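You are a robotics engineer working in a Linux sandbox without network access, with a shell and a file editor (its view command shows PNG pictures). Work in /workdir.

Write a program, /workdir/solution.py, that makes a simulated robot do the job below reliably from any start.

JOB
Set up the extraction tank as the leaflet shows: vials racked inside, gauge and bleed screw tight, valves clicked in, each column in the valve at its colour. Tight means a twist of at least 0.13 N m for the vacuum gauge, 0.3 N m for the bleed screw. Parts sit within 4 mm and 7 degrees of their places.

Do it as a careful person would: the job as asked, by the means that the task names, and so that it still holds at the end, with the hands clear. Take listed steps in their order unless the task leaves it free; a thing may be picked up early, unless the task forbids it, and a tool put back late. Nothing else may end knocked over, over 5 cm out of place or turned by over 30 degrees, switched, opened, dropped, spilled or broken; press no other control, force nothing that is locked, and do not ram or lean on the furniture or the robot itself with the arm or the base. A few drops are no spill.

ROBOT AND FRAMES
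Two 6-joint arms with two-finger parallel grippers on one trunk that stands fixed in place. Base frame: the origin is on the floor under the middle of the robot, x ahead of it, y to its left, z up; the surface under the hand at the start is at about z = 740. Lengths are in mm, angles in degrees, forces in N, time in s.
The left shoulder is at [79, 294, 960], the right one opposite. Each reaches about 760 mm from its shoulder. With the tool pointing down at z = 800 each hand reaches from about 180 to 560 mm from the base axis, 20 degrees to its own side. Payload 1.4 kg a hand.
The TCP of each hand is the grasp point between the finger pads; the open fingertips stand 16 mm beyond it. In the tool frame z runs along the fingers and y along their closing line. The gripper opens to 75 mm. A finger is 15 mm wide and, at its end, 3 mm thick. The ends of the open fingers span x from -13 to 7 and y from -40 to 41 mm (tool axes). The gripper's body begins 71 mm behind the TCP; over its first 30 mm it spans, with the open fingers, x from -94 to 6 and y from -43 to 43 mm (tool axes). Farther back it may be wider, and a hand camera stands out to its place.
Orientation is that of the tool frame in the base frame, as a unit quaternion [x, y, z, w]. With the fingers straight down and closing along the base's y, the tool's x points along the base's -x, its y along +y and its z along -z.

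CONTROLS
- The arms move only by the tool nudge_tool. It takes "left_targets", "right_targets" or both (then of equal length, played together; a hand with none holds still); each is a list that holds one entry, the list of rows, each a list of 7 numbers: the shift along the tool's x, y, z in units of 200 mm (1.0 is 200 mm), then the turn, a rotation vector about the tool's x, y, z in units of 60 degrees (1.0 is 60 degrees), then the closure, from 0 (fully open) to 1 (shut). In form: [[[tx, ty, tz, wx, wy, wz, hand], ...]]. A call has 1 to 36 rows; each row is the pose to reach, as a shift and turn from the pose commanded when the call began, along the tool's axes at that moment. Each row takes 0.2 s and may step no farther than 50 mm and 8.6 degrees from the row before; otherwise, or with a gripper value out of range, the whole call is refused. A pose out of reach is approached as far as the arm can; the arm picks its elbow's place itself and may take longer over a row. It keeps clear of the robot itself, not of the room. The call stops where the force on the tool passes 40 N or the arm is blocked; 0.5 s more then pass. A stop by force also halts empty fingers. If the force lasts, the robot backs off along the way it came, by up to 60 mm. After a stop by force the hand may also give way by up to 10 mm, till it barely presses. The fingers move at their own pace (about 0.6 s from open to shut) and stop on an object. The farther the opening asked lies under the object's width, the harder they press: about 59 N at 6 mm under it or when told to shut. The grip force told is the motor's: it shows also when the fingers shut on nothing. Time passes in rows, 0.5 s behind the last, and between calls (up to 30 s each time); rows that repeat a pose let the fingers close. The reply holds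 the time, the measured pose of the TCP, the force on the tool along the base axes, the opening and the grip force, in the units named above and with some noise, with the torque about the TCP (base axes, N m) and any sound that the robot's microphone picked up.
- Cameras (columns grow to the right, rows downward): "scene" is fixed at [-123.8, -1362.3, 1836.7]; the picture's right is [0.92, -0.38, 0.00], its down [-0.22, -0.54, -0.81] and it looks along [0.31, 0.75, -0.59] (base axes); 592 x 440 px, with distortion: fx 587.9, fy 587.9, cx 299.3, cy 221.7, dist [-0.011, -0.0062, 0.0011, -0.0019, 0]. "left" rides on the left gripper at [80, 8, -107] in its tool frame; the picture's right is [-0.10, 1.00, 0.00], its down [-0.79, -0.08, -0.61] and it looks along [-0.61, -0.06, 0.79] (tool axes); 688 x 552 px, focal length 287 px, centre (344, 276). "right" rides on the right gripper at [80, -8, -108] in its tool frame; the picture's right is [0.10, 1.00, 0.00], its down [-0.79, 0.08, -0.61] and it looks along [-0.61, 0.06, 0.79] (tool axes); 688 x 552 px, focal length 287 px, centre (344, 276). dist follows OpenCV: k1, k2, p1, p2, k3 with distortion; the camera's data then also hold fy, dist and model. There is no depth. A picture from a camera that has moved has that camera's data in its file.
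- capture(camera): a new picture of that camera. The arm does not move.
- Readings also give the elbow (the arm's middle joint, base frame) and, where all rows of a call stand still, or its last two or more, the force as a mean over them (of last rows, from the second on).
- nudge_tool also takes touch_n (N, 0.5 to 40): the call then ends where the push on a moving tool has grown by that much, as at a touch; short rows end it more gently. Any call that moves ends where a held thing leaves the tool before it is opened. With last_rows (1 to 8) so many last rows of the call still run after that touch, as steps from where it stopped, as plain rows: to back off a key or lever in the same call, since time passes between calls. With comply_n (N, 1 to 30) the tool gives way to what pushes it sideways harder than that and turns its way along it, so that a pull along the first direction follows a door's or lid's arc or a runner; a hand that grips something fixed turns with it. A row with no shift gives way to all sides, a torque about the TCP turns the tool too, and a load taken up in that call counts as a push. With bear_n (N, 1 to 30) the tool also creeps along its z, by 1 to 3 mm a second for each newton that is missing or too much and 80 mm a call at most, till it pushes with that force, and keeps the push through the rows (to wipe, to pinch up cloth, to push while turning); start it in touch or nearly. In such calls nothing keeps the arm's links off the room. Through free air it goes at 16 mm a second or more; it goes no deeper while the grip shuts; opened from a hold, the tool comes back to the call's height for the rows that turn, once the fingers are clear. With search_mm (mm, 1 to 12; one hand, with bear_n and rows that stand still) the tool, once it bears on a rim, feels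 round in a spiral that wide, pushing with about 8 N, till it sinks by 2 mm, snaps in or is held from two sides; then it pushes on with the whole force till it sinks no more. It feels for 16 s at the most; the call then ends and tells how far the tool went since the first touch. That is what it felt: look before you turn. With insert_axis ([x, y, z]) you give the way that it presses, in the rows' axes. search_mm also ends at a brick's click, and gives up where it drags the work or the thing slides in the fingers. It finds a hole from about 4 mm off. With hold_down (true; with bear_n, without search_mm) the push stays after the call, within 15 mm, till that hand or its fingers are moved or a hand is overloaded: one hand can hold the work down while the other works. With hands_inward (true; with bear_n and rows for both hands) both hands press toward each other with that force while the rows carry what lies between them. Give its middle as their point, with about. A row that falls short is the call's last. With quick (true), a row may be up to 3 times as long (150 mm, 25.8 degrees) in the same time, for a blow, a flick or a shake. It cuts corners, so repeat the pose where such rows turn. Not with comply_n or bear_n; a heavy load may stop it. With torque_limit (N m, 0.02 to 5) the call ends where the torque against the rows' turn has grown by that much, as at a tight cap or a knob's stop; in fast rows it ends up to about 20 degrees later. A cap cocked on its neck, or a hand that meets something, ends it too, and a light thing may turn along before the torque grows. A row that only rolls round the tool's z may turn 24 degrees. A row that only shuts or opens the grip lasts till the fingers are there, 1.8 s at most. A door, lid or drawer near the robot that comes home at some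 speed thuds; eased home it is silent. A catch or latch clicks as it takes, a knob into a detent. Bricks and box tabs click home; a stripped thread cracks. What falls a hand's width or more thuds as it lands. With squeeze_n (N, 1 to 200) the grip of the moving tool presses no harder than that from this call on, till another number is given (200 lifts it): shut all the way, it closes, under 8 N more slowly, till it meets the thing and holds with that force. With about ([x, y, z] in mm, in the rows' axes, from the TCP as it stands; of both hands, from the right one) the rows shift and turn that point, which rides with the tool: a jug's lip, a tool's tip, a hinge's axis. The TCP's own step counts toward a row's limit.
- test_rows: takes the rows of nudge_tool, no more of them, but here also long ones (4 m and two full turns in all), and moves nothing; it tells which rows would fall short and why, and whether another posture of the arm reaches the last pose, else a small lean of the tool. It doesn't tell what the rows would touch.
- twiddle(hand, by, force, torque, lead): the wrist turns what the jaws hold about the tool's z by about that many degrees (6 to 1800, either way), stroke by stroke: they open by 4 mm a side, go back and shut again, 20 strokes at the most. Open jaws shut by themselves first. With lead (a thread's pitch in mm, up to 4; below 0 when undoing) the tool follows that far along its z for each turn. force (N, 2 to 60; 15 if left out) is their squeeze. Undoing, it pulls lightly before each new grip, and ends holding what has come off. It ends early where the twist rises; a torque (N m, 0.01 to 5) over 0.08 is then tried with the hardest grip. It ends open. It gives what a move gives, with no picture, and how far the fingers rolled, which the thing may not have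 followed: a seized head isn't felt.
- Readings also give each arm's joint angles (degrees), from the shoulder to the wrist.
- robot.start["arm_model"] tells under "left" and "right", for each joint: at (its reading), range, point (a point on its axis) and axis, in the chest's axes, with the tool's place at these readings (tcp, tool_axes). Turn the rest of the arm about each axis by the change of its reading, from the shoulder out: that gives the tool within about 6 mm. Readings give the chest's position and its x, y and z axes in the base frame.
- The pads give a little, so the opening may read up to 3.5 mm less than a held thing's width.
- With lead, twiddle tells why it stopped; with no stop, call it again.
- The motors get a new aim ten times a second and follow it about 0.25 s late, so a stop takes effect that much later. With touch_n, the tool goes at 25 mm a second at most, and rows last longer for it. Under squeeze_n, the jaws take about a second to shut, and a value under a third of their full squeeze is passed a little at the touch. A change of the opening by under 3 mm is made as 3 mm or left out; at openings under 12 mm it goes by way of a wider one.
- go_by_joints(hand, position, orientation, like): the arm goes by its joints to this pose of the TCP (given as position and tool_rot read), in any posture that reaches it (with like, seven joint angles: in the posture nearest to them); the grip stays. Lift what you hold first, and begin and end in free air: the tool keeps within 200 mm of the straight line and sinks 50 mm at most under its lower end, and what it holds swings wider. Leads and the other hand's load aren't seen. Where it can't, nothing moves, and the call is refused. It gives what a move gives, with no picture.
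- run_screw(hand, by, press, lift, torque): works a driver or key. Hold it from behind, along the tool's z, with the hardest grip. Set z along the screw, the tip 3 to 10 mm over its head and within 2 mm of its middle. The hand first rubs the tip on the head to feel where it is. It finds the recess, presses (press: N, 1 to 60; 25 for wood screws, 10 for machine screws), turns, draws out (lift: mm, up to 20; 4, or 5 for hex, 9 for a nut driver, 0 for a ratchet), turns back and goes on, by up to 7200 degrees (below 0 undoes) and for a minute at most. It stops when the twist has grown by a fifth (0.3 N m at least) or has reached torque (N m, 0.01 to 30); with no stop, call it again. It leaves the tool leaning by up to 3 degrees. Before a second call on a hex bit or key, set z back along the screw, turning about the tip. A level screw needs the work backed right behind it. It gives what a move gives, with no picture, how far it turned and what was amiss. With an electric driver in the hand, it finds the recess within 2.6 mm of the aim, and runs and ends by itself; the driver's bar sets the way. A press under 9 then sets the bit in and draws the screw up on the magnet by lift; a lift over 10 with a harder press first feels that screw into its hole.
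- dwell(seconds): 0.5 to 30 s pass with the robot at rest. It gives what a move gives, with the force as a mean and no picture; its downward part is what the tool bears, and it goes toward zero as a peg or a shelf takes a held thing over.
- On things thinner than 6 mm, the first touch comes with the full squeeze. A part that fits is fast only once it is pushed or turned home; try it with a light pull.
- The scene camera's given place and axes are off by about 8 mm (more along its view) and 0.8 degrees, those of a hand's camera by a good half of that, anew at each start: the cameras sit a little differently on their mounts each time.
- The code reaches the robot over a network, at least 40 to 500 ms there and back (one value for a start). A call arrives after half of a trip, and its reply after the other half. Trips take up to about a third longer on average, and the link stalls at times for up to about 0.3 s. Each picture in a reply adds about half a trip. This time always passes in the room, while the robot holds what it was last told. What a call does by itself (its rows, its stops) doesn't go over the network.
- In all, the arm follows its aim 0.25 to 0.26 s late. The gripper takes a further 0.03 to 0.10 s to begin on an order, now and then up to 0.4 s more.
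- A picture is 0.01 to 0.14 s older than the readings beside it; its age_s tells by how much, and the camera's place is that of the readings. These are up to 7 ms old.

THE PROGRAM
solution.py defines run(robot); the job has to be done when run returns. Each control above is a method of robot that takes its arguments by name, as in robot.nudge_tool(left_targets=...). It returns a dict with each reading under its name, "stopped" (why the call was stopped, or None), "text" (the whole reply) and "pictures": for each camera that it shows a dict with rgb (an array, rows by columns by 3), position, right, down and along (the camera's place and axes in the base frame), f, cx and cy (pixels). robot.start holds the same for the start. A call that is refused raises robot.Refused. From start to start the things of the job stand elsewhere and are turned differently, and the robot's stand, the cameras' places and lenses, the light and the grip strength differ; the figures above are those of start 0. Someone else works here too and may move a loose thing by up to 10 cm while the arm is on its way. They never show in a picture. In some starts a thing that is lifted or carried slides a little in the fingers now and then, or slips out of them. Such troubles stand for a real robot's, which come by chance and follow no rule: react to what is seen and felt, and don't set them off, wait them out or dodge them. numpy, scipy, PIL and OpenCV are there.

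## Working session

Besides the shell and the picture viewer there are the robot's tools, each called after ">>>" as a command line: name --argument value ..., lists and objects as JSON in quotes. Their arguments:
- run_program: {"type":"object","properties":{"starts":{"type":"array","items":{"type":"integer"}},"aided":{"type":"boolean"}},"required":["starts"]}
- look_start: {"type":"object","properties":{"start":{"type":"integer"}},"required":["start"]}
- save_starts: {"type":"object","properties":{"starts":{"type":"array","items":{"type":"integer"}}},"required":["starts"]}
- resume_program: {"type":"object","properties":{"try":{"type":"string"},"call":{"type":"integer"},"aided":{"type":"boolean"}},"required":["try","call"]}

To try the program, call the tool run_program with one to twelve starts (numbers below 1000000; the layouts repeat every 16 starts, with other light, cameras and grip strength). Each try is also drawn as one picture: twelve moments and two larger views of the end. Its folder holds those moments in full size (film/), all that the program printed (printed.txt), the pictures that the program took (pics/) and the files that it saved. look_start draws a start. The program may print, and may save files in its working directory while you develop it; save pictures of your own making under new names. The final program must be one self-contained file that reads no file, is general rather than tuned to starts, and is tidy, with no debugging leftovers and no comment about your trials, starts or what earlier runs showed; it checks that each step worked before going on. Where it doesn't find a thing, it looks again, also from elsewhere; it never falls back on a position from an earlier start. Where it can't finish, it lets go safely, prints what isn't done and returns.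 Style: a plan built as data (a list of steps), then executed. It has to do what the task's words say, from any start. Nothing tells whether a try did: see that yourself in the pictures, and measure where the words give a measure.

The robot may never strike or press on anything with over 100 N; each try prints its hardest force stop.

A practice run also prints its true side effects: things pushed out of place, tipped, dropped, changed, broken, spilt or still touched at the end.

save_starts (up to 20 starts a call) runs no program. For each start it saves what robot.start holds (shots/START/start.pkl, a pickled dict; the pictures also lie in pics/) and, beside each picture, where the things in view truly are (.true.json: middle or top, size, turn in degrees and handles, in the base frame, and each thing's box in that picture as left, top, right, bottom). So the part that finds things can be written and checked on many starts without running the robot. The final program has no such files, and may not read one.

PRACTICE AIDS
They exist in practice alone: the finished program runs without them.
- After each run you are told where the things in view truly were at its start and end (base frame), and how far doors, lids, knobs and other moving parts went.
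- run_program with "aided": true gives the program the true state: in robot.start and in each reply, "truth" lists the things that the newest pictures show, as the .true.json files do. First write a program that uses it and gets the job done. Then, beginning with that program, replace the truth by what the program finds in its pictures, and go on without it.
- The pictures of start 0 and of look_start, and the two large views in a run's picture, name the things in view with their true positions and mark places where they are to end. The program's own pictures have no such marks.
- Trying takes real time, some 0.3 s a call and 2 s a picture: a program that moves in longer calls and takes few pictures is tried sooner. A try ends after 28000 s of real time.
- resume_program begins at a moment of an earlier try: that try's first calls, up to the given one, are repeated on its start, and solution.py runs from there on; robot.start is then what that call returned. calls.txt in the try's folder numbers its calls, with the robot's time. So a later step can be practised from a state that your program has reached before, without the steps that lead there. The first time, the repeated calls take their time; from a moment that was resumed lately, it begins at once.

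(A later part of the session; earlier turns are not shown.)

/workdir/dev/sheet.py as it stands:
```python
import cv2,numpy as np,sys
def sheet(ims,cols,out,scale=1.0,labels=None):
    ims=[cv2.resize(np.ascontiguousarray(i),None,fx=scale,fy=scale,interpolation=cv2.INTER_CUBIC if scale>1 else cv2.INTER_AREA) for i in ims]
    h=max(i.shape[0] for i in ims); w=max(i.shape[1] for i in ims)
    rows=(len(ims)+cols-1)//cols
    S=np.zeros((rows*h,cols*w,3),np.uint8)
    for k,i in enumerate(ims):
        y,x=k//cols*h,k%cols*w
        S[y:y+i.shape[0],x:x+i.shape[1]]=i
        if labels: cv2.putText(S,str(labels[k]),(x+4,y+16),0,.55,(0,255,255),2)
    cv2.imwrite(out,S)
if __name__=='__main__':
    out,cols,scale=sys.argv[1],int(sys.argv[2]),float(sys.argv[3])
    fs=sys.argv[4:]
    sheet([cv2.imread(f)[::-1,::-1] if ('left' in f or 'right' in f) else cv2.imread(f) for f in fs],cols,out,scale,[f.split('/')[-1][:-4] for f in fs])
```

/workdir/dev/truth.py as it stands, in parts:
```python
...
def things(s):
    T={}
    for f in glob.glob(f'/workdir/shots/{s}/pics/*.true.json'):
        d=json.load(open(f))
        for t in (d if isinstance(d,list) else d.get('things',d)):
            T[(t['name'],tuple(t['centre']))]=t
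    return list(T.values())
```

```bash
cd /workdir; cat src/c_sight.py
```

```text
# ---------------------------------------------------------------- what is believed

class Thing:
    """A part, or a camera: its frame within its parent, which is a hand, another thing or nothing."""

    def __init__(self, kind, slot):
        self.kind, self.slot = kind, slot
        self.shape = SHAPES.get(kind)
        self.local, self.parent = None, None
        self.sunk_to = 0.0                        # the height up to which a holder hides it

    def pose(self):
        return self.local if self.parent is None else self.parent.pose() @ self.local

    def twists(self):
        """How the frame moves (at the base's origin) with each uncertain number."""
        J, R = np.zeros((6, UNKNOWNS)), np.eye(3)
        if self.parent is not None:
            J, R = self.parent.twists(), self.parent.pose()[:3, :3]
        J[:, self.slot] = carried(-self.pose()[:3, 3]) @ np.kron(np.eye(2), R)
        return J

    def correct(self, step):
        self.local = twisted(self.local, step, self.local[:3, 3])


class Hand:
    """The true tool frame of an arm. Its errors: 6 joint offsets, 6 of play, 2 of sag and 5 of the shoulder's place."""

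    def __init__(self, drive, slot):
        self.drive, self.name, self.chain, self.slot = drive, drive.name, drive.chain, slot
        self.side = 1 if self.name == "left" else -1
        self.errors = np.r_[np.zeros(12), SAG, np.zeros(5)]
        self.q, self.opening = drive.q, drive.opening
        self.parent = self.camera = self.held = None
        self.cache = (None, None)

    @property
    def shape(self):
        return gripper(round(self.opening), self.side)

    def effects(self, q):
        torques = self.chain.weight_torques(q)
        return np.c_[np.eye(6), np.eye(6), torques * [0, 1, 1, 0, 0, 0], torques * [0, 0, 0, 1, 1, 1]]

    def base(self):
        return twisted(np.eye(4), np.r_[self.errors[14:], 0], self.chain.points[0])

    def forward(self, q):
        """The true tool frame and joint axes for a reading."""
        T, points, axes = self.chain.forward(q + self.effects(q) @ self.errors[:14])
        base = self.base()
        return base @ T, apply(base, points), axes @ base[:3, :3].T

    def solve(self, T, q=None, margin=0.04):
        """The reading at which the tool truly has a frame; None if it is out of reach."""
        offsets = self.errors[:6]
        true = self.chain.solve(inverse(self.base()) @ T, self.chain.guess(T) if q is None else q + offsets,
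                                margin + np.abs(offsets))
        return None if true is None else true - self.effects(true - offsets) @ self.errors[:14]

    def state(self):
        key = self.q.tobytes() + self.errors.tobytes()
        if key != self.cache[0]:
            self.cache = key, self.forward(self.q)
        return self.cache[1]

    def pose(self):
        return self.state()[0]

    def twists(self):
        _, points, axes = self.state()
        J = np.zeros((6, UNKNOWNS))
        J[:, self.slot] = np.c_[np.vstack([np.cross(points, axes).T, axes.T]) @ self.effects(self.q),
                                carried(-points[0])[:, :5]]
        return J

    def correct(self, step):
        self.errors = self.errors + step


ARM_ERRORS = 19
UNKNOWNS = 2 * ARM_ERRORS + 6 * 26
COARSE = 4                                        # pixels to one of a rendering
PLAY = np.radians([0.07, 0.06, 0.08, 0.12, 0.1, 0.1])
SAG = np.radians([0.03, 0.45])                    # per N m, of the big and of the small joints


def carried(offset):
    """Takes a twist to a point that lies at an offset from its own."""
    M = np.eye(6)
    M[:3, 3:] = np.cross(offset, np.eye(3))
    return M


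def twisted(T, twist, centre):
    R = turn(twist[3:])
    return frame(centre + twist[:3] + R @ (T[:3, 3] - centre), R @ T[:3, :3])


def spread(mm, degrees):
    """Covariance of a twist from its standard deviations along and about each axis."""
    return np.diag(np.r_[np.broadcast_to(mm, 3), np.radians(np.broadcast_to(degrees, 3))] ** 2)


class Belief:
    """A Kalman filter over the arms' errors, the cameras' mounts and the poses of all parts."""

    def __init__(self, body, pictures):
        self.cov = np.zeros((UNKNOWNS, UNKNOWNS))
        self.hands = {name: Hand(drive, slice(ARM_ERRORS * k, ARM_ERRORS * (k + 1)))
                      for k, (name, drive) in enumerate(body.drives.items())}
        self.things = []
        for name, hand in self.hands.items():
            picture = pictures[name]
            axes = Rotation.from_matrix(np.c_[picture["right"], picture["down"], picture["along"]]).as_matrix()
            hand.camera = self.add("camera")
            hand.camera.local, hand.camera.parent = inverse(hand.drive.told) @ frame(picture["position"], axes), hand
        self.forget_arms()

    def add(self, kind):
        first = 2 * ARM_ERRORS + 6 * len(self.things)
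        self.things.append(Thing(kind, slice(first, first + 6)))
        return self.things[-1]

    def known(self):
        return [thing for thing in self.things if thing.shape and thing.local is not None]

    def reset(self, block, cov):
        self.cov[block.slot, :] = self.cov[:, block.slot] = 0
        self.cov[block.slot, block.slot] = cov

    def forget_arms(self):
        for hand in self.hands.values():
            self.reset(hand, np.diag(np.r_[np.radians([0.8, 0.8, 0.8, 2.8, 1.6, 2.2]), PLAY, 0.6 * SAG,
                                           13, 4, 4, np.radians([0.4, 0.8])] ** 2))
            self.reset(hand.camera, spread([6, 5, 7], 0.6))

    def put(self, thing, T, cov, parent=None, pivot=None):
        """Sets a pose anew; cov is about the pivot and along the parent's axes."""
        outer = np.eye(4) if parent is None else inverse(parent.pose())
        thing.local, thing.parent = outer @ T, parent
        M = np.eye(6) if pivot is None else carried(thing.local[:3, 3] - apply(outer, pivot))
        self.reset(thing, M @ cov @ M.T)

    def loosen(self, thing, cov):
        self.cov[thing.slot, thing.slot] += cov

    def advance(self, readings):
        """Takes new joint readings and openings; the play fades with the way gone."""
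        for name, (q, opening) in readings.items():
            hand = self.hands[name]
            kept = np.exp(-np.abs(q - hand.q).max() / 0.5)
            play = slice(hand.slot.start + 6, hand.slot.start + 12)
            self.cov[play, :] *= kept
            self.cov[:, play] *= kept
            self.cov[play, play] += np.diag(PLAY ** 2 * (1 - kept ** 2))
            hand.errors = hand.errors * np.r_[np.ones(6), np.full(6, kept), np.ones(7)]
            hand.q, hand.opening = q, opening

    def link(self, thing, seer):
        """How a thing's middle moves against another frame with each uncertain number."""
        return carried(apply(thing.pose(), thing.shape.centre)) @ (thing.twists() - seer.twists())

    def doubt(self, thing, seer):
        H = self.link(thing, seer)
        return H @ self.cov @ H.T

    def slack(self, hand, point):
        """How unsure it is where a point by the known things lies, as a hand's camera sees it."""
        anchors = [thing.twists() for thing in self.known() if thing.parent is None][:1]
        H = carried(point) @ (hand.camera.twists() - sum(anchors))
        return H @ self.cov @ H.T

    def scene(self, without=None):
        return [(thing.shape, thing.pose()) for thing in self.known() + list(self.hands.values()) if thing is not without]

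    def rendering(self, view):
        """Coarse pictures of the depth, the colour and the number of the known things in a view."""
        self.advance(view.readings)
        eye = view.hand.camera.pose()
        grid = np.dstack(np.meshgrid(*(np.arange(0, n, COARSE) + (COARSE - 1) / 2 for n in view.size)))
        rays = view.rays(eye, grid.reshape(-1, 2))
        reach, colour, owner = cast(self.scene(), eye[:3, 3], rays)
        depth = (reach * (rays @ eye[:3, 2])).astype(np.float32).reshape(grid.shape[:2])
        near = cv2.erode(depth, np.ones((5, 5)))
        return np.where(near < 135, near, depth), colour.reshape(*depth.shape, 3).astype(np.float32), owner.reshape(depth.shape)

    def misfit(self, fit):
        """The twist from where a fit saw its thing to where it is believed to be."""
        now, seen = fit.thing.pose(), fit.camera.pose() @ fit.relative
        centre = fit.thing.shape.centre
        return np.r_[apply(now, centre) - apply(seen, centre), turn_of(now[:3, :3] @ seen[:3, :3].T)]

    def surprise(self, fit):
        """Squared Mahalanobis distance between a fit and the belief."""
        weight, pull = fit.information()
        pull = pull - weight @ self.misfit(fit)
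        return float(pull @ np.linalg.pinv(weight + weight @ self.doubt(fit.thing, fit.camera) @ weight, 1e-13) @ pull)

    def update(self, fit):
        total = np.zeros(UNKNOWNS)
        for _ in range(4):
            weight, pull = fit.information()
            H = self.link(fit.thing, fit.camera)
            gain = self.cov @ H.T @ np.linalg.inv(np.eye(6) + weight @ H @ self.cov @ H.T)
            step = gain @ (pull - weight @ (self.misfit(fit) - H @ total)) - total
            total += step
            for block in [*self.hands.values(), *self.things]:
                if block.parent is not None or block.shape is not None and step[block.slot].any():
                    block.correct(step[block.slot])
            if norm((H @ step) * [1, 1, 1, 200, 200, 200]) < 1:
                break
        self.cov -= gain @ weight @ H @ self.cov
        self.cov = (self.cov + self.cov.T) / 2


# ---------------------------------------------------------------- pictures

class View:
    """One picture of a hand camera, in multiples of the bench's colour."""

    def __init__(self, hand, picture, readings, grey=None):
        self.hand, self.readings = hand, readings
        self.focal, self.middle = picture["f"], np.array([picture["cx"], picture["cy"]]) - 0.5
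        rgb = cv2.GaussianBlur(np.asarray(picture["rgb"], np.float32), (0, 0), 0.7)
        self.grey = bench_colour(rgb) if grey is None else grey
        self.image = rgb / self.grey.astype(np.float32)
        self.size = np.array(rgb.shape[1::-1])

    def eye(self):
        """The camera's frame when the picture was taken, by what is now known of the arm."""
        return self.hand.forward(self.readings[self.hand.name][0])[0] @ self.hand.camera.local

    def project(self, camera, points):
        local = (points - camera[:3, 3]) @ camera[:3, :3]
        pixels = self.middle + self.focal * local[..., :2] / np.maximum(local[..., 2:], 1.0)
        return pixels, local

    def rays(self, camera, pixels):
        return unit(np.c_[(pixels - self.middle) / self.focal, np.ones(len(pixels))]) @ camera[:3, :3].T

    def inside(self, pixels, border=4):
        return ((pixels >= border) & (pixels <= self.size - 1 - border)).all(-1)


def sample(image, pixels):
    return cv2.remap(image, pixels.astype(np.float32), None, cv2.INTER_LINEAR, borderMode=cv2.BORDER_REPLICATE)


def bench_colour(rgb):
    """The commonest colour on the side of the picture that the gripper leaves free."""
    pixels = rgb[:len(rgb) * 2 // 5:3, ::3].reshape(-1, 3)
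    grey = np.percentile(pixels, 60, axis=0)
    for width in (0.3, 0.15, 0.1):
        near = np.abs(pixels / grey - 1).max(1) < width
        grey = np.median(pixels[near], axis=0) if near.any() else grey
    return grey


def cast(scene, eye, rays):
    """Distance, colour and place in the scene (a list of shapes with frames) of what each ray hits."""
    reach, colour, owner = np.full(len(rays), np.inf), np.ones((len(rays), 3)), np.full(len(rays), -1)
    for k, (shape, T) in enumerate(scene):
        to = apply(T, shape.centre) - eye
        near = np.flatnonzero(to @ to - np.maximum(rays @ to, 0) ** 2 < shape.radius ** 2)
        if len(near):
            t, tone, normal = shape.cast(apply(inverse(T), eye), rays[near] @ T[:3, :3])
            first = t < reach[near]
            near = near[first]
            reach[near], owner[near] = t[first], k
            colour[near] = tone[first] * (0.67 + 0.33 * normal[first] @ T[2, :3])[:, None]
    return reach, colour, owner


class Fit:
    """Fits the edges of a thing to a picture, starting from a pose with a given doubt."""

    def __init__(self, view, thing, T, doubt, others):
        self.view, self.thing, self.others = view, thing, others
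        self.camera = view.hand.camera
        self.eye = self.camera.pose()
        self.T, self.moved = T, np.zeros(6)
        self.support = self.amount = 0.0
        self.doubt = doubt + spread(0.3, 0.1)
        if self.outline() and (not self.search() or self.outline()):
            self.refine()
        self.relative = inverse(self.eye) @ self.T

    def outline(self):
        """Chooses the edge points that show, each with the step of colour expected across it."""
        view, shape, eye = self.view, self.thing.shape, self.eye[:3, 3]
        scale = norm(apply(self.T, shape.centre) - eye) / view.focal
        points, directions = shape.edges(apply(inverse(self.T), eye), scale * (2.2 if shape.radius < 60 else 5))
        points, directions = apply(self.T, points), directions @ self.T[:3, :3].T
        pixels, local = view.project(self.eye, points)
        along = view.project(self.eye, points + directions)[0] - pixels
        keep = view.inside(pixels) & (local[:, 2] > 30) & (np.linalg.norm(along, axis=1) * scale > 0.25)
        points, pixels, across = points[keep], pixels[keep], unit(along[keep])[:, ::-1] * [1, -1]
        if len(points) < 8:
            return False
        offsets = np.array([0, -1.4, 1.4])[:, None, None]
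        scene = [(shape, self.T)] + self.others
        reach, colour, owner = (a.reshape(3, len(points), -1) for a in
                                cast(scene, eye, view.rays(self.eye, (pixels + offsets * across).reshape(-1, 2))))
        depth = np.linalg.norm(points - eye, axis=1)
        wide = cast(self.others, eye, view.rays(self.eye, (pixels + 2.5 * offsets[1:] * across).reshape(-1, 2)))[0]
        self.expect(colour[1], colour[2])
        keep = (reach[0, :, 0] > depth - 0.8) & (wide.reshape(2, -1).min(0) > depth - 6) & (self.size > 1.5)
        keep &= (owner[1:, :, 0] == 0).any(0) & (points[:, 2] > self.thing.sunk_to)
        self.points, self.across = apply(inverse(self.T), points[keep]), across[keep]
        self.expect(colour[1, keep], colour[2, keep])
        return keep.sum() >= 8

    def expect(self, before, after):
        """Sets the steps of colour in a measure that makes little of light and shade on either side."""
        sides = np.stack([before, after], 2)
        self.whiten = np.linalg.inv(np.linalg.cholesky(0.065 ** 2 * np.eye(3) + 0.1 ** 2 * sides @ sides.transpose(0, 2, 1)))
        step = np.einsum("nij,nj->ni", self.whiten, after - before)
        self.contrast, self.size = unit(step), np.linalg.norm(step, axis=1)
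        self.worth, self.brighter = np.minimum(self.size / 4, 1), np.sign((after - before).sum(1))

    def profiles(self, offsets):
        """How sharply the colour steps as expected, at offsets across each edge; and the edges' leverage."""
        points = apply(self.T, self.points)
        pixels, local = self.view.project(self.eye, points)
        lever = np.c_[self.across, -(self.across * local[:, :2]).sum(1) / local[:, 2]] * self.view.focal / local[:, 2:]
        lever = lever @ self.eye[:3, :3].T
        lever = np.c_[lever, np.cross(points - apply(self.T, self.thing.shape.centre), lever)]
        if offsets is None:
            return lever
        places = pixels[:, None] + offsets[:, None] * self.across[:, None]
        half = 0.8 * self.across[:, None]
        steps = (sample(self.view.image, places + half) - sample(self.view.image, places - half)) @ self.whiten.transpose(0, 2, 1)
        along = np.einsum("ntc,nc->nt", steps, self.contrast)
        stray = np.sqrt(np.maximum((steps ** 2).sum(2) - along ** 2, 0))
        return np.maximum(along - 0.4 * stray, 0) * self.view.inside(places, 1), lever

    def shift(self, twist):
        self.T = twisted(self.T, twist, apply(self.T, self.thing.shape.centre))
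        self.moved += twist

    def search(self):
        """Tries many poses within the doubt; says whether the best lies well off the first."""
        root = np.linalg.cholesky(self.doubt + 1e-12 * np.eye(6))
        width = np.percentile(np.linalg.norm(self.profiles(None) @ root, axis=1), 90)
        if width < 0.7:
            return False
        span = min(3 * width + 2, 60)
        step = 0.5 if span < 12 else 1.0
        offsets = np.arange(-span, span, step)
        strength, lever = self.profiles(offsets)
        strength = (strength / (strength + 0.12 * self.size[:, None])).astype(np.float32)
        strength *= self.worth[:, None] * 60 / self.worth.sum()
        some = slice(None, None, len(lever) // 300 + 1)
        strength, lever = strength[some] * some.step, lever[some] @ root
        random = np.random.default_rng(0)
        best, scatter = np.zeros((1, 6)), 1.2
        while True:
            blur = max(0.25 * scatter * width, 0.5)
            smooth = cv2.GaussianBlur(strength, (2 * int(3 * blur / step) + 1, 1), blur / step) * max(1.0, blur / 1.2)
            tries = np.vstack([best, best[random.integers(len(best), size=700)] + scatter * random.normal(size=(700, 6))])
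            at = np.clip((tries @ lever.T + span) / step + 0.5, 0, len(offsets) - 1).astype(int)
            score = smooth[np.arange(len(lever)), at].sum(1) - 0.25 * (tries ** 2).sum(1)
            best = tries[np.argsort(-score)[:12]]
            if scatter * width < 0.8:
                break
            scatter *= 0.6
        self.shift(root @ best[0])
        return np.abs(lever @ best[0]).max() > 2

    def refine(self):
        offsets = np.arange(-3, 3.01, 0.5)
        prior = np.linalg.inv(self.doubt)
        for window in (1.6, 1.2, 1.0, 0.8):
            strength, lever = self.profiles(offsets)
            rows = np.arange(len(strength))
            peak = np.clip((strength * np.exp(-0.5 * (offsets / (1.5 * window)) ** 2)).argmax(1), 2, len(offsets) - 3)
            for _ in range(2):
                peak = np.clip(peak + np.sign(strength[rows, peak + 1] - strength[rows, peak - 1]).astype(int)
                               * (np.maximum(strength[rows, peak + 1], strength[rows, peak - 1]) > strength[rows, peak]),
                               1, len(offsets) - 2)
            before, top, after = (strength[rows, peak + k] for k in (-1, 0, 1))
            error = offsets[peak] + 0.25 * (after - before) / np.maximum(2 * top - before - after, 1e-6)
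            sure = np.clip((top - 0.12) / (0.14 * self.size), 0, 1) * (top >= np.maximum(before, after))
            error = np.clip(error, -3, 3)
            weights = sure * self.worth / (1 + (error / window) ** 2) ** 2 / 0.6 ** 2
            # Blur lets bright parts swell into dark ones; that shared shift is left out of the fit.
            swell = self.brighter * weights / np.sqrt(weights.sum() + 1 / 0.25 ** 2)
            self.weight = lever.T @ (weights[:, None] * lever) - np.outer(swell @ lever, swell @ lever)
            self.pull = lever.T @ (weights * error) - (swell @ lever) * (swell @ error)
            step = np.linalg.solve(self.weight + prior, self.pull - prior @ self.moved)
            self.shift(step)
            self.pull -= self.weight @ step
        self.errors, self.sure = error - lever @ step, sure
        worth = self.worth ** 2
        self.amount = worth.sum()
        self.support = float((worth * sure * (np.abs(self.errors) < 1.2)).sum() / worth.sum())

    def information(self):
        """The fit as a quadratic in the thing's twist, no sharper than the shapes are true."""
        R = np.kron(np.eye(2), self.camera.pose()[:3, :3] @ self.eye[:3, :3].T)
        soften = np.linalg.inv(np.eye(6) + self.weight @ spread(0.2, 10 / self.thing.shape.radius))
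        return R @ soften @ self.weight @ R.T, R @ soften @ self.pull


class FingerFit(Fit):
    """Fits the outline of a hand's own open fingers, which tells how its camera is mounted."""

    def outline(self):
        hand, points, across = self.thing, [], []
        for sign in (-1, 1):
            outer = np.c_[FINGER[:, 1], sign * (hand.opening / 2 + FINGER[:, 3]), FINGER[:, 0]]
            inner = np.c_[FINGER[:, 2], np.full(len(FINGER), sign * hand.opening / 2), FINGER[:, 0]]
            for line, outward in ((outer[1:-1], sign), (inner[1:-2], -sign)):
                for a, b in zip(line, line[1:]):
                    points.append(spaced(a, b, 1.5))
                    ends = self.view.project(self.eye, apply(self.T, [a, b, a + [0, outward, 0]]))[0]
                    normal = unit(ends[1] - ends[0])[::-1] * [1, -1]
                    across.append(np.tile(normal * np.sign(normal @ (ends[2] - ends[0])), (len(points[-1]), 1)))
        self.points, self.across = np.vstack(points), np.vstack(across)
        self.expect(np.full((len(self.points), 3), 0.4), np.ones((len(self.points), 3)))
        return True
```

```bash
cd /workdir; cat src/d_search.py dev/lib.py dev/srch.py dev/exp_head.py dev/exp6.py dev/truth.py
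```

```text
# ---------------------------------------------------------------- finding things

def marks(tone, weight, x=(0,), y=(0,), z=(0,), beside=(0,)):
    """Points of a thing that show a tone (or, with a weight below zero, don't); beside is across the line of sight."""
    points = np.array([[a, b, c, d] for a in x for b in y for c in z for d in beside], float)
    return tone, weight, points


def both(*values):
    return [sign * value for value in values for sign in (-1, 1)]


def block_marks(tone, x, y, z):
    return [marks(tone, 1, both(x - 6, 0.62 * x, x / 5), both(y - 6), [z]),
            marks(tone, -0.6, both(x - 15, x / 3), both(y + 12), [z / 2]), marks(tone, -0.4, both(x + 12), both(6), [z / 2])]


MARKS = {
    "lid": [marks(colour, 0.2, [x - 5, x + 5], both(28), [12]) for x, colour in zip(SLOTS, COLOURS)],
    "rack": block_marks("teal", 121, 30, 3) + [marks("teal", 0.5, both(85, 51, 17), both(8), [52])],
    "tank": [marks("black", 0.6, both(135, 90, 30), both(45), [7]), marks("black", 0.4, both(126, 80, 30), both(35), [92]),
             marks("floor", 0.4, both(110, 60, 20), both(15), [13]), marks("black", -0.6, both(110, 60, 20), both(15), [13])],
    "strip": block_marks("slate", 118, 16, 14) + [marks("black", 0.3, STORES, z=[14])],
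    "tray": block_marks("slate", 118, 19, 24) + [marks("brown", 0.3, STORES, z=[30])],
    "vial": [marks("brown", 1, z=[30, 45, 58], beside=both(3)), marks("brown", -0.7, z=[30, 45, 58], beside=both(12)),
             marks("brown", -0.2, z=[82])],
    "gauge": [marks("white", 1, both(8), both(8), [33]), marks("black", 0.3, z=[20], beside=both(19)),
              marks("white", -0.7, z=[33], beside=both(23)), marks("black", -0.2, z=[20], beside=both(27))],
    "screw": [marks("brass", 1, z=[18, 26], beside=both(7)), marks("brass", -0.7, z=[18, 26], beside=both(18)),
              marks("brass", -0.4, z=[-18, 50])],
    "valve": [marks("black", 1, z=[15, 22, 28], beside=both(2.5)), marks("black", -0.8, z=[15, 22, 28], beside=both(11)),
              marks("black", -0.25, z=[42]), marks("black", -0.25, z=[3]), marks("white", 0.15, z=[4])],
    **{colour: [marks(colour, 1, z=[29, 38, 47], beside=both(3)), marks(colour, -0.6, z=[29, 47], beside=both(12)),
                marks(colour, -0.4, z=[12, 66]), marks("white", 0.3, z=[16, 62, 68])] for colour in COLOURS},
}
TILTS = {"vial": [0, 0, 90], "valve": [90, 90, 0, 180], **{colour: [0, 0, 90, 90, 55, 180] for colour in COLOURS}}
HOLDERS = {"strip": (6, 14), "tray": (5, 24)}     # the heights of a hole's floor and of its mouth
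SLOPPY = {"black": 0.14, "white": 0.05, "floor": 0.02}


def likeness(image, tone):
    """From 0 to 1: how much each pixel looks like a tone, in light or shade."""
    own = np.log(np.array(TONES[tone], np.float32) + 0.06)
    logs = np.log(image + np.float32(0.06)) - own
    light = logs.mean(-1)
    hue = ((logs - light[..., None]) ** 2).sum(-1) / (0.012 + 0.4 * norm(own - own.mean()) + SLOPPY.get(tone, 0)) ** 2
    darker, lighter = {"black": (1.5, 0.22), "white": (0.17, 1.0), "slate": (0.5, 0.25), "floor": (0.2, 0.3)}.get(tone, (0.7, 0.4))
    return np.exp(-0.5 * (hue + (light / np.where(light < 0, darker, lighter)) ** 2))


def enlarged(coarse):
    return cv2.resize(coarse, None, fx=COARSE, fy=COARSE, interpolation=cv2.INTER_NEAREST)


class Search:
    """Looks for things in several pictures by scoring a great many poses."""

    def __init__(self, belief, views):
        self.belief, self.views = belief, views
        self.eyes = [view.eye() for view in views]
        self.random = np.random.default_rng(0)
        self.maps = {}
        self.covers = [belief.rendering(view) for view in views]

    def map(self, k, tone):
        """Likeness to a tone; not a number where a known thing accounts for that tone."""
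        if (k, tone) not in self.maps:
            depth, colour, _ = self.covers[k]
            known = cv2.dilate((np.isfinite(depth) & (likeness(colour, tone) > 0.3)).astype(np.uint8), np.ones((2, 2)))
            like = likeness(self.views[k].image, tone).astype(np.float16)
            like[enlarged(known) > 0] = np.nan
            self.maps[k, tone] = like
        return self.maps[k, tone]

    def frames(self, kind, poses):
        """Places, axes and hidden heights for rows of x and y of the middle, heading and tilt."""
        shape, levels = SHAPES[kind], np.zeros((len(poses), 2))
        for holder in self.belief.known():
            if holder.kind in HOLDERS and shape.radius < 60:
                over = holder.shape.distance(apply(inverse(holder.pose()), np.c_[poses[:, :2], levels[:, 0] + BENCH + 8])) < 0
                levels[over & (poses[:, 3] == 0)] = HOLDERS[holder.kind]
        R = Rotation.from_euler("ZY", poses[:, 2:], degrees=True).as_matrix()
        lowest = (R[:, 2] @ shape.extremes.T).min(1)
        return np.c_[poses[:, :2] - (R @ shape.centre)[:, :2], BENCH + levels[:, 0] - lowest], R, levels[:, 1]

    def score(self, kind, poses):
        places, R, _ = self.frames(kind, poses)
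        total, count = np.zeros(len(poses)), np.zeros(len(poses))
        local = np.vstack([points for _, _, points in MARKS[kind]])
        centres = (places[:, None] + local[:, :3] @ R.transpose(0, 2, 1)).astype(np.float32)
        for k, (view, eye) in enumerate(zip(self.views, self.eyes)):
            beside = unit(np.cross(R[:, :, 2], places - eye[:3, 3])).astype(np.float32)
            pixels, ahead = view.project(eye.astype(np.float32), centres + local[:, 3:].astype(np.float32) * beside[:, None])
            u, v = np.clip(pixels + 0.5, 0, view.size - 1).astype(int).transpose(2, 0, 1)
            shown = view.inside(pixels) & (ahead[..., 2] > 40) & (self.covers[k][0][v // COARSE, u // COARSE] > ahead[..., 2] - 6)
            first, worth, seen = 0, 0, 0
            for tone, weight, points in MARKS[kind]:
                part = slice(first, first + len(points))
                first = part.stop
                like = self.map(k, tone)[v[:, part], u[:, part]].astype(np.float32)
                valid = shown[:, part] & ~np.isnan(like)
                worth = worth + weight * np.where(valid, like - 0.25 * (weight > 0), 0).mean(1)
                seen = seen + (weight > 0) * weight * valid.mean(1)
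            total += np.maximum(worth, -0.1)
            count += seen
        return total / (count + 0.8)

    def seeds(self, kind, count, zone):
        """Random poses that each bring one of the thing's marks onto a pixel of its tone."""
        poses = []
        for k, (view, eye) in enumerate(zip(self.views, self.eyes)):
            tone, _, points = MARKS[kind][k % 5 if kind == "lid" else 0]
            v, u = np.nonzero((self.map(k, tone) > 0.45) & (enlarged(self.covers[k][0]) > 130))
            if len(u):
                pick = self.random.integers(len(u), size=4 * count // len(self.views))
                rays = view.rays(eye, np.c_[u[pick], v[pick]])
                tries = np.c_[np.zeros((len(pick), 2)), self.random.uniform(-180, 180, len(pick)),
                              self.random.choice(TILTS.get(kind, [0]), len(pick))]
                tries[::2, 2] = 90 * np.round(tries[::2, 2] / 90) + wrap(tries[::2, 2], 90) / 4
                places, R, _ = self.frames(kind, tries)
                mark = places + np.einsum("nij,nj->ni", R, points[self.random.integers(len(points), size=len(pick)), :3])
                reach = (mark[:, 2] - eye[2, 3]) / np.minimum(rays[:, 2], -1e-3)
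                tries[:, :2] = eye[:2, 3] + reach[:, None] * rays[:, :2] - mark[:, :2]
                poses.append(tries[zone(tries[:, :2]) & (reach < 650)])
        poses = np.vstack(poses + [np.zeros((0, 4))])
        crowd = np.unique(poses[:, :2] // 12, axis=0, return_inverse=True, return_counts=True)
        return poses[np.argsort(self.random.random(len(poses)) * crowd[2][crowd[1].ravel()] ** 0.7)[:count]]

    def varied(self, kind, poses, mm):
        """Poses near the given ones; when the scatter is wide, some small things get another way to rest."""
        shape, count = SHAPES[kind], len(poses)
        poses, noise = poses.copy(), self.random.normal(size=(count, 5)) * mm
        if mm > 3 and shape.radius < 60:
            poses[::2, 2:] = np.c_[self.random.uniform(-180, 180, count), self.random.choice(TILTS.get(kind, [0]), count)][::2]
        along = np.radians(poses[:, 2])
        poses[:, :2] += noise[:, :2] + 2 * (shape.radius > 60) * noise[:, 4:] * np.c_[np.cos(along), np.sin(along)]
        poses[:, 2] += noise[:, 2] * 60 / shape.radius
        poses[:, 3] += noise[:, 3] * 30 / shape.radius * (poses[:, 3] % 180 > 0)
        return poses

    def candidates(self, kind, wanted, zone):
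        """The best poses at places apart from each other."""
        shape = SHAPES[kind]
        poses = self.seeds(kind, 4000, zone)
        if not len(poses):
            return []
        scores = self.score(kind, poses)
        for mm in (6, 5, 4, 3, 2, 1.4, 1):
            order = np.argsort(-scores)
            poses, scores = poses[order], scores[order]
            free, groups = np.ones(len(poses), bool), []
            while free.any() and len(groups) < (3 if mm > 4 else 1) * wanted:
                offsets = poses[:, :2] - poses[free.argmax(), :2]
                if shape.radius > 60:
                    offsets = offsets @ spin(poses[free.argmax(), 2])[:2, :2] * [0.12, 0.6]
                near = free & (np.linalg.norm(offsets, axis=1) < 13 + 0.2 * shape.radius * (shape.radius < 60))
                groups.append(np.resize(np.flatnonzero(near)[:6], 60 if mm > 4 else 150))
                free &= ~near
            tries = self.varied(kind, poses[np.concatenate(groups)], mm)
            poses, scores = np.vstack([poses, tries]), np.r_[scores, self.score(kind, tries)]
        best = [group[0] for group in groups if scores[group[0]] > 0.06]
        return [(scores[k], frame(place, R), hidden) for k, place, R, hidden in zip(best, *self.frames(kind, poses[best]))] if best else []

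    def verify(self, kind, T, hidden):
        """Fits the edges in the nearest pictures; gives the thing and the share of its edges that are there."""
        thing = Thing(kind, None)
        thing.local, thing.sunk_to = T, BENCH + hidden + 1
        doubt, fits = resting_doubt(thing, 3), []
        middle = apply(T, thing.shape.centre)
        for k in np.argsort([norm(eye[:3, 3] - middle) for eye in self.eyes]):
            view = self.views[k]
            self.belief.advance(view.readings)
            fit = Fit(view, thing, thing.local, doubt + self.belief.slack(view.hand, middle), self.belief.scene())
            if fit.amount > 5:
                fits.append(fit)
                if fit.support > 0.5:
                    gain = doubt @ np.linalg.inv(doubt + self.belief.slack(view.hand, middle) + 1e-9 * np.eye(6))
                    thing.local = twisted(thing.local, gain @ fit.moved, apply(thing.local, thing.shape.centre))
                    doubt = doubt - gain @ (doubt - np.linalg.inv(np.linalg.inv(fit.doubt) + fit.weight) @ gain.T)
                    doubt = (doubt + doubt.T) / 2
            if len(fits) == 4:
                break
        return thing, sum(fit.amount * fit.support for fit in fits) / (sum(fit.amount for fit in fits) + 6)

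    def find(self, wanted, zone):
        """For counts of kinds, the best things that don't overlap, each with its worth."""
        rated = []
        for kind, count in wanted.items():
            for score, T, hidden in self.candidates(kind, count + 2 + count // 2, zone):
                thing, support = self.verify(kind, T, hidden)
                thing.score, thing.support = score, support
                rated.append((support + score, thing))
        self.rated = rated
        found = []
        for worth, thing in sorted(rated, key=lambda pair: -pair[0]):
            middle = apply(thing.local, thing.shape.centre)[None]
            apart = all(other.shape.distance(apply(inverse(other.local), middle))[0] > 2 for _, other in found)
            if apart and thing.support > 0.45 and sum(other.kind == thing.kind for _, other in found) < wanted[thing.kind]:
                found.append((worth, thing))
        return found


def resting_doubt(thing, mm):
    """How unsure the pose is of a thing that rests on the bench or in a strip."""
    if abs(thing.pose()[2, 2]) < 0.98:
        return spread([mm, mm, 1.5], [5, 5, 60 * mm / thing.shape.radius])
    if thing.sunk_to > BENCH + 5:
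        return spread([mm, mm, 0.5], [1.5, 1.5, 1])
    return spread([mm, mm, 0.3], [0.15, 0.15, 40 * mm / thing.shape.radius])
"""loads src/*.py into one namespace; offline stubs"""
import glob,pickle,sys,types,numpy as np,cv2,os
np.set_printoptions(precision=2,suppress=True,linewidth=190)
sys.path.insert(0,'/workdir/dev')
for _f in sorted(glob.glob('/workdir/src/*.py')): exec(compile(open(_f).read(),_f,'exec'))
from sheet import sheet
class FakeRobot:
    def __init__(s,start): s.start=start
def offline(start):
    body=Body(FakeRobot(start)); return body,Belief(body,start['pictures'])
def draw(view,fits,s=2,gain=150,crop=None):
    im=cv2.resize(np.clip(view.image*gain,0,255).astype(np.uint8)[...,::-1],None,fx=s,fy=s,interpolation=cv2.INTER_CUBIC)
    im=np.ascontiguousarray(im)
    for f in fits:
        if not hasattr(f,'errors'): continue
        px=view.project(np.eye(4),apply(f.relative,f.points))[0]
        for p,e,u in zip(px,f.errors,f.sure):
            c=(0,255,0) if abs(e)<.6 and u>.5 else (0,255,255) if abs(e)<1.2 and u>.5 else (0,0,255)
            cv2.circle(im,tuple(np.round(((p+.5)*s-.5)*16).astype(int)),int(8*s**.5),c,-1,cv2.LINE_AA,4)
    if crop is not None:
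        x,y,r=crop; x=int(np.clip(x,r,688-r)); y=int(np.clip(y,r,552-r)); im=im[(y-r)*s:(y+r)*s,(x-r)*s:(x+r)*s]
    return np.ascontiguousarray(im[::-1,::-1])
KIND={'vacuum tank':'tank','vial rack':'rack','tank lid':'lid','collection vial':'vial','vacuum gauge':'gauge','bleed screw':'screw'}
def true_things(s):
    from truth import things
    out=[]; cols=None
    for t in things(s%16):
        if t['name'] in KIND: out.append((KIND[t['name']],frame([*t['centre'][:2],t['foot_top_z'][0]],spin(t['yaw']))))
    return out
def readings_of(p): return {n:(q-BACKLASH*p['way']*(n==p['hand']),p['opening'] if n==p['hand'] else 75.) for n,q in p['qs'].items()}
def scene_of(B,thing): return [(t.shape,t.pose()) for t in B.known()+list(B.hands.values()) if t is not thing]
from lib import *
import time
from truth import things as truth_things
def zone(p): return (p[:,0]>100)&(p[:,0]<800)&(np.abs(p[:,1]+100)<650)
def adopt(B,t):
    n=B.add(t.kind); n.sunk_to=t.sunk_to; B.put(n,t.local,resting_doubt(t,4),pivot=apply(t.local,t.shape.centre)); return n
def absorb(B,v,first=False):
    B.advance(v.readings); h=v.hand; fits=[]
    f=FingerFit(v,h,h.pose(),B.doubt(h,h.camera),[])
    if f.support>.7 and v.n<4: B.update(f)
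    for t in B.known():
        f=Fit(v,t,t.pose(),B.doubt(t,h.camera) if first else spread(2,.5)+(t.shape.radius<60)*spread(0,3),B.scene(t))
        if f.amount<(25 if t.shape.radius>60 else 8): continue
        f.sur=B.surprise(f)
        if f.support>.5 and f.sur<40: B.update(f)
        fits.append(f)
    return fits
def survey(s,verbose=True):
    D=pickle.load(open(f'runs/006_start{s}/pics.pkl','rb')); body,B=offline(D['start'])
    V=[View(B.hands[p['hand']],p['pic'],readings_of(p)) for p in D['pics']]
    for j,v in enumerate(V): v.n=j
    def step(wanted,views):
        t0=time.time(); S=Search(B,views); F=S.find(wanted,zone); got=[t for w,t in F]
        if verbose: print(' %.1fs'%(time.time()-t0),' '.join('%s%s%.2f/%.2f'%(t.kind[:3],'*' if t in got else ' ',t.score,t.support) for w,t in sorted(S.rated,key=lambda p:(p[1].kind,-p[0]))))
        return [adopt(B,t) for t in got]
    def replay(first=False):
        B.forget_arms()
        for t in B.known(): B.reset(t,carried(t.local[:3,3]-apply(t.local,t.shape.centre))@resting_doubt(t,25 if first else 6)@carried(t.local[:3,3]-apply(t.local,t.shape.centre)).T)
        return [absorb(B,v,first) for v in V]
    step({'lid':1},[V[1]]); V[0],V[1]=V[1],V[0]; replay(True)
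    step({'rack':1,'tank':1,'strip':2,'tray':1},V); replay()
    step({'vial':5,'gauge':1,'screw':1,'valve':5,**{c:1 for c in COLOURS}},V)
    return B,V,replay()
if __name__=='__main__':
  for s in map(int,sys.argv[1:]):
    print('==',s); B,V,F=survey(s); TT=truth_things(s%16); C=np.array([t['centre'] for t in TT])
    W=[T for k,T in true_things(s) if k=='lid'][0]@inverse(B.known()[0].pose()); o=[]
    for t in B.known():
        c=apply(W@t.pose(),t.shape.centre); d=np.linalg.norm(C-c,axis=1).min()
        o.append('%s:%.1f'%(t.kind[:3],d) if d<15 else '%s(%d,%d,%d)'%(t.kind[:3],*c))
    print(' off',(apply(W,B.known()[0].pose()[:3,3])-B.known()[0].pose()[:3,3]).round(1),' '.join(o))
    pickle.dump([(t.kind,t.local,t.sunk_to) for t in B.known()],open(f'dev/found{s}.pkl','wb'))
    if len(sys.argv)==2: sheet([draw(V[j],F[j]) for j in (2,3)],1,'v/a.png')

import pickle, time
np.set_printoptions(precision=2,suppress=True,linewidth=170)
LOG=open('log.txt','w'); PICS=[]
def say(*a): print(*a,file=LOG,flush=True)
def which(robot):
    S={0:-123.8,1:343.5,2:180.3,3:-171.7,4:141.2,5:171.1,6:-85.6,7:166.2,8:221.7,9:230.7,10:51.,11:19.2,12:-40.2,13:57.6,14:71.9,15:260.1}
    return min(S,key=lambda k:abs(S[k]-robot.start['pictures']['scene']['position'][0]))
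class X:
    def __init__(s,robot): s.b=Body(robot); s.robot=robot; s.last=robot.start; t=s.b.take
    def path(s,n,T,step=30,line=False):
        d=s.b.drives[n]; A=d.chain.forward(d.q)[0]; mm,dg=gap(A,T); k=int(max(mm/step,dg/7))+1
        if line:
            out=[];q=d.q
            for i in range(k):
                q=d.chain.solve(blend(A,T,(i+1)/k),q); out.append(q)
            return out
        q=d.chain.solve(T,d.chain.guess(T))
        if q is None: raise Trouble('unreachable %s %s'%(n,T[:3,3]))
        return [d.q+(q-d.q)*(i+1)/k for i in range(k)]
    def go(s,tag='',step=30,line=True,free=True,wrench=None,**T):
        P={n:s.path(n,t,step,line) for n,t in T.items()}
        W={n:[np.array(wrench,float)]*len(P[n]) for n in T} if wrench is not None else None
        ok=s.b.follow(P,W,free)
        for n,t in T.items():
            d=s.b.drives[n]; say(tag,n[0],t[:3,3].round(),'err',d.told[:3,3]-t[:3,3],np.degrees(d.q-P[n][-1]),'F',d.force,'' if ok else s.b.heard)
    def grip(s,rows=3,opts={},**w):
        for n,v in w.items(): s.b.drives[n].closure=1-v/75
        s.b.send({n:[s.b.drives[n].aim]*rows for n in w},**opts)
        say('grip',{n:(s.b.drives[n].opening,s.b.drives[n].grip_force) for n in w})
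    def snap(s,n,tag=''):
        r=s.robot.capture(camera=n); d=s.b.drives[n]
        PICS.append(dict(tag=tag,hand=n,pic=r['pictures'][n],q=d.q.copy(),opening=d.opening,truth=r.get('truth'),qs={k:v.q.copy() for k,v in s.b.drives.items()},way=d.way.copy()))
    def save(s): pickle.dump(dict(start=s.robot.start,pics=PICS),open('pics.pkl','wb'))
def viewpose(target,yaw,pitch,z):
    R=tool([0,0,0],yaw,pitch)[:3,:3]
    ray=R@np.array([-np.sin(np.radians(20)),0,np.cos(np.radians(20))]); off=R@np.array([80,0,-108.])
    t=np.r_[target,750.]; d=(z+off[2]-t[2])/-ray[2]
    return frame(t-d*ray-off,R)
def run(robot):
    x=X(robot); k=which(robot); D=x.b.drives
    try:
        lid=[t for t in robot.start['truth'] if t['name']=='tank lid'][0]['centre'][:2]
        x.go(left=tool([390,110,970],-25,15),right=tool([390,-210,970],15,15),line=False); x.snap('left'); x.snap('right')
        for l,r in ((((-80,260),0,10,910),((-40,-270),0,10,910)),(((100,260),-15,20,900),((110,-250),15,20,900)),(((20,170),-60,20,910),((20,-150),60,20,910)),(((-60,290),35,15,920),((20,-60),-15,30,930))):
            T={}
            for n,(t,yaw,pitch,z) in (('left',l),('right',r)):
                P=viewpose(np.add(lid,t),yaw,pitch,z); c=D[n].chain
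                for i in range(30):
                    if c.solve(P,c.guess(P),0.08) is not None: break
                    v=np.r_[P[:2,3]-c.points[0][:2],0]; P=shifted(P,unit(v)*(-10 if norm(v)>350 else 10))
                if P[0,3]<270: P[0,3]=270
                T[n]=P
            x.go(line=False,**T); x.snap('left'); x.snap('right')
        x.save()
        if k in (0,1):
            x.go(left=tool([400,200,900],-10,20 if k else 0),right=tool([400,-250,900],10,0 if k else 45),line=False)
            out=[]; base={n:D[n].q.copy() for n in D}
            seq=list(np.arange(0,2.1,.2))+list(np.arange(2,-2.1,-.2))+list(np.arange(-2,2.1,.2))+[2,2,2,-2,-2,-2,2,-1.5,1.2,1.4,1.6,-1,-1.2,-1.4,1,1.1,1.2,1.3,5,5.2,5.4,-5,-5.2,-5.4,0,0,0]
            for s in seq:
                x.b.send({n:[base[n]+np.radians(s)*np.array([.5,1,-1,1,.5,1])] for n in D})
                out.append({n:(D[n].aim.copy(),D[n].q.copy(),D[n].force,D[n].torque) for n in D})
            pickle.dump(out,open('stair.pkl','wb'))
    finally: x.save()
import json,glob,numpy as np
def things(s):
    T={}
    for f in glob.glob(f'/workdir/shots/{s}/pics/*.true.json'):
        d=json.load(open(f))
        for t in (d if isinstance(d,list) else d.get('things',d)):
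            T[(t['name'],tuple(t['centre']))]=t
    return list(T.values())
```

View /workdir/start0/pics/000_scene.png

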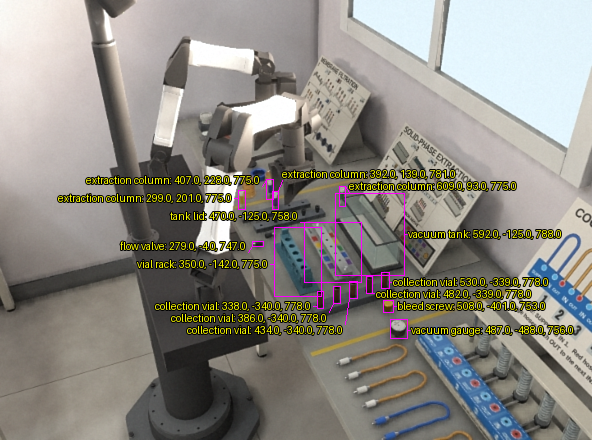

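```bash
cd /workdir; export OPENBLAS_NUM_THREADS=1; cat > dev/t.py <<'E'
from lib import *
from truth import things
for s in range(16):
    T=things(s); g=lambda n:[t for t in T if t['name']==n]
    o=[]
    for n in ('vial rack','tank lid','vacuum tank','vacuum gauge','bleed screw'):
        t=g(n); o.append('%s %4d %4d %4d'%(n.split()[1][:4],*t[0]['centre'][:2],t[0]['yaw']) if t else '?')
    v=sorted(t['centre'][:2] for t in g('collection vial'))
    print(s,' | '.join(o),'| vials',v[0],v[-1],'| cols',[tuple(int(x) for x in t['centre'][:2]) for t in g('extraction column')])
E
python dev/t.py; grep -i -A3 tank runs/005_start13/printed.txt | head; ls runs/005_start13
```

```text
0 rack  350 -142  -93 | lid  470 -125  -93 | tank  592 -125  -94 | gaug  487 -488 -168 | scre  508 -401  106 | vials [338.0, -340.0] [530.0, -339.0] | cols [(411, 189), (299, 201), (609, 93), (407, 228), (392, 139)]
1 rack  351 -259  -91 | lid  473 -241  -91 | tank  617 -206  -91 | gaug  397 -492 -100 | scre  475 -519  163 | vials [456.0, -426.0] [648.0, -421.0] | cols [(521, 105), (331, 112), (690, -13), (417, 42), (562, 112)]
2 rack  250  -12  -89 | lid  344  -30  -87 | tank  488  -18  -88 | gaug  397 -374   82 | scre  372 -267  -30 | vials [231.0, -211.0] [423.0, -207.0] | cols [(511, 214), (234, 300), (401, 298), (273, 325), (353, 310)]
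3 rack  195    7   85 | lid  329  -40  -95 | tank  468  -20  -96 | gaug  330 -280  176 | scre  499 -201  -47 | vials [219.0, -212.0] [411.0, -212.0] | cols [(367, 216), (203, 214), (513, 242), (263, 258), (308, 322)]
4 rack  269 -230  -79 | lid  392 -220  -90 | tank  501 -217  -92 | gaug  422 -575   -5 | scre  520 -520  134 | vials [269.0, -412.0] [461.0, -412.0] | cols [(444, 127), (242, 107), (537, 115), (373, 126), (365, 42)]
5 rack  358 -193  -87 | lid  487 -180  -94 | tank  655 -172  -91 | gaug  467 -568  -80 | scre  608 -506 -117 | vials [344.0, -358.0] [533.0, -395.0] | cols [(493, 150), (379, 85), (553, 133), (423, 164), (475, 82)]
6 rack  329 -152  -86 | lid  433 -144  -95 | tank  587 -130  -96 | gaug  470 -481  -48 | scre  482 -401   59 | vials [319.0, -312.0] [511.0, -312.0] | cols [(563, 183), (319, 142), (588, 234), (352, 192), (415, 142)]
7 rack  375 -116  -88 | lid  489  -85 -100 | tank  622  -61  -91 | gaug  466 -421 -117 | scre  610 -325 -122 | vials [450.0, -263.0] [641.0, -268.0] | cols [(513, 192), (337, 252), (616, 288), (411, 275), (573, 256)]
8 rack  256  -77  -95 | lid  390  -93  -89 | tank  543  -76  -84 | gaug  410 -377  -54 | scre  390 -317    6 | vials [269.0, -262.0] [461.0, -262.0] | cols [(456, 273), (281, 250), (461, 192), (384, 251), (365, 192)]
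9 rack  315  -55  -96 | lid  443  -41  -85 | tank  601  -31   87 | gaug  433 -341  176 | scre  552 -345   66 | vials [325.0, -222.0] [517.0, -226.0] | cols [(596, 247), (284, 337), (558, 303), (357, 298), (415, 242)]
10 rack  313 -115  -89 | lid  482  -98  -93 | tank  608  -79  -91 | gaug  321 -337  -78 | scre  507 -446  167 | vials [449.0, -367.0] [638.0, -332.0] | cols [(519, 229), (371, 273), (634, 204), (320, 75), (467, 285)]
11 rack  351 -109  -88 | lid  479 -124  -95 | tank  627 -111  -88 | gaug  449 -432  -62 | scre  556 -398 -118 | vials [392.0, -307.0] [584.0, -297.0] | cols [(639, 190), (348, 190), (689, 149), (394, 180), (480, 198)]
12 rack  309 -111  -91 | lid  434 -149  -86 | tank  578 -113 -101 | gaug  372 -463  173 | scre  472 -399 -170 | vials [324.0, -333.0] [516.0, -333.0] | cols [(488, 127), (400, 210), (614, 67), (392, 132), (495, 222)]
13 rack  221 -184  -84 | lid  322 -158  -90 | tank  482 -157  -94 | gaug  282 -487  175 | scre  493 -453  -94 | vials [256.0, -363.0] [448.0, -359.0] | cols [(363, 92), (196, 138), (477, 99), (297, 157), (426, 178)]
14 rack  397 -181  -95 | lid  492 -170  -90 | tank  650 -166  -95 | gaug  417 -476   10 | scre  502 -452 -169 | vials [343.0, -364.0] [535.0, -369.0] | cols [(525, 116), (368, 171), (597, 144), (473, 163), (465, 92)]
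15 rack  357  -67  -90 | lid  494  -91   96 | tank  617  -74  -92 | gaug  354 -352  -74 | scre  461 -398  -82 | vials [362.0, -283.0] [553.0, -262.0] | cols [(622, 235), (356, 255), (530, 145), (541, 248), (465, 192)]
calls.txt
film
film.png
log.txt
pics
pics.pkl
printed.txt
solution.py
```

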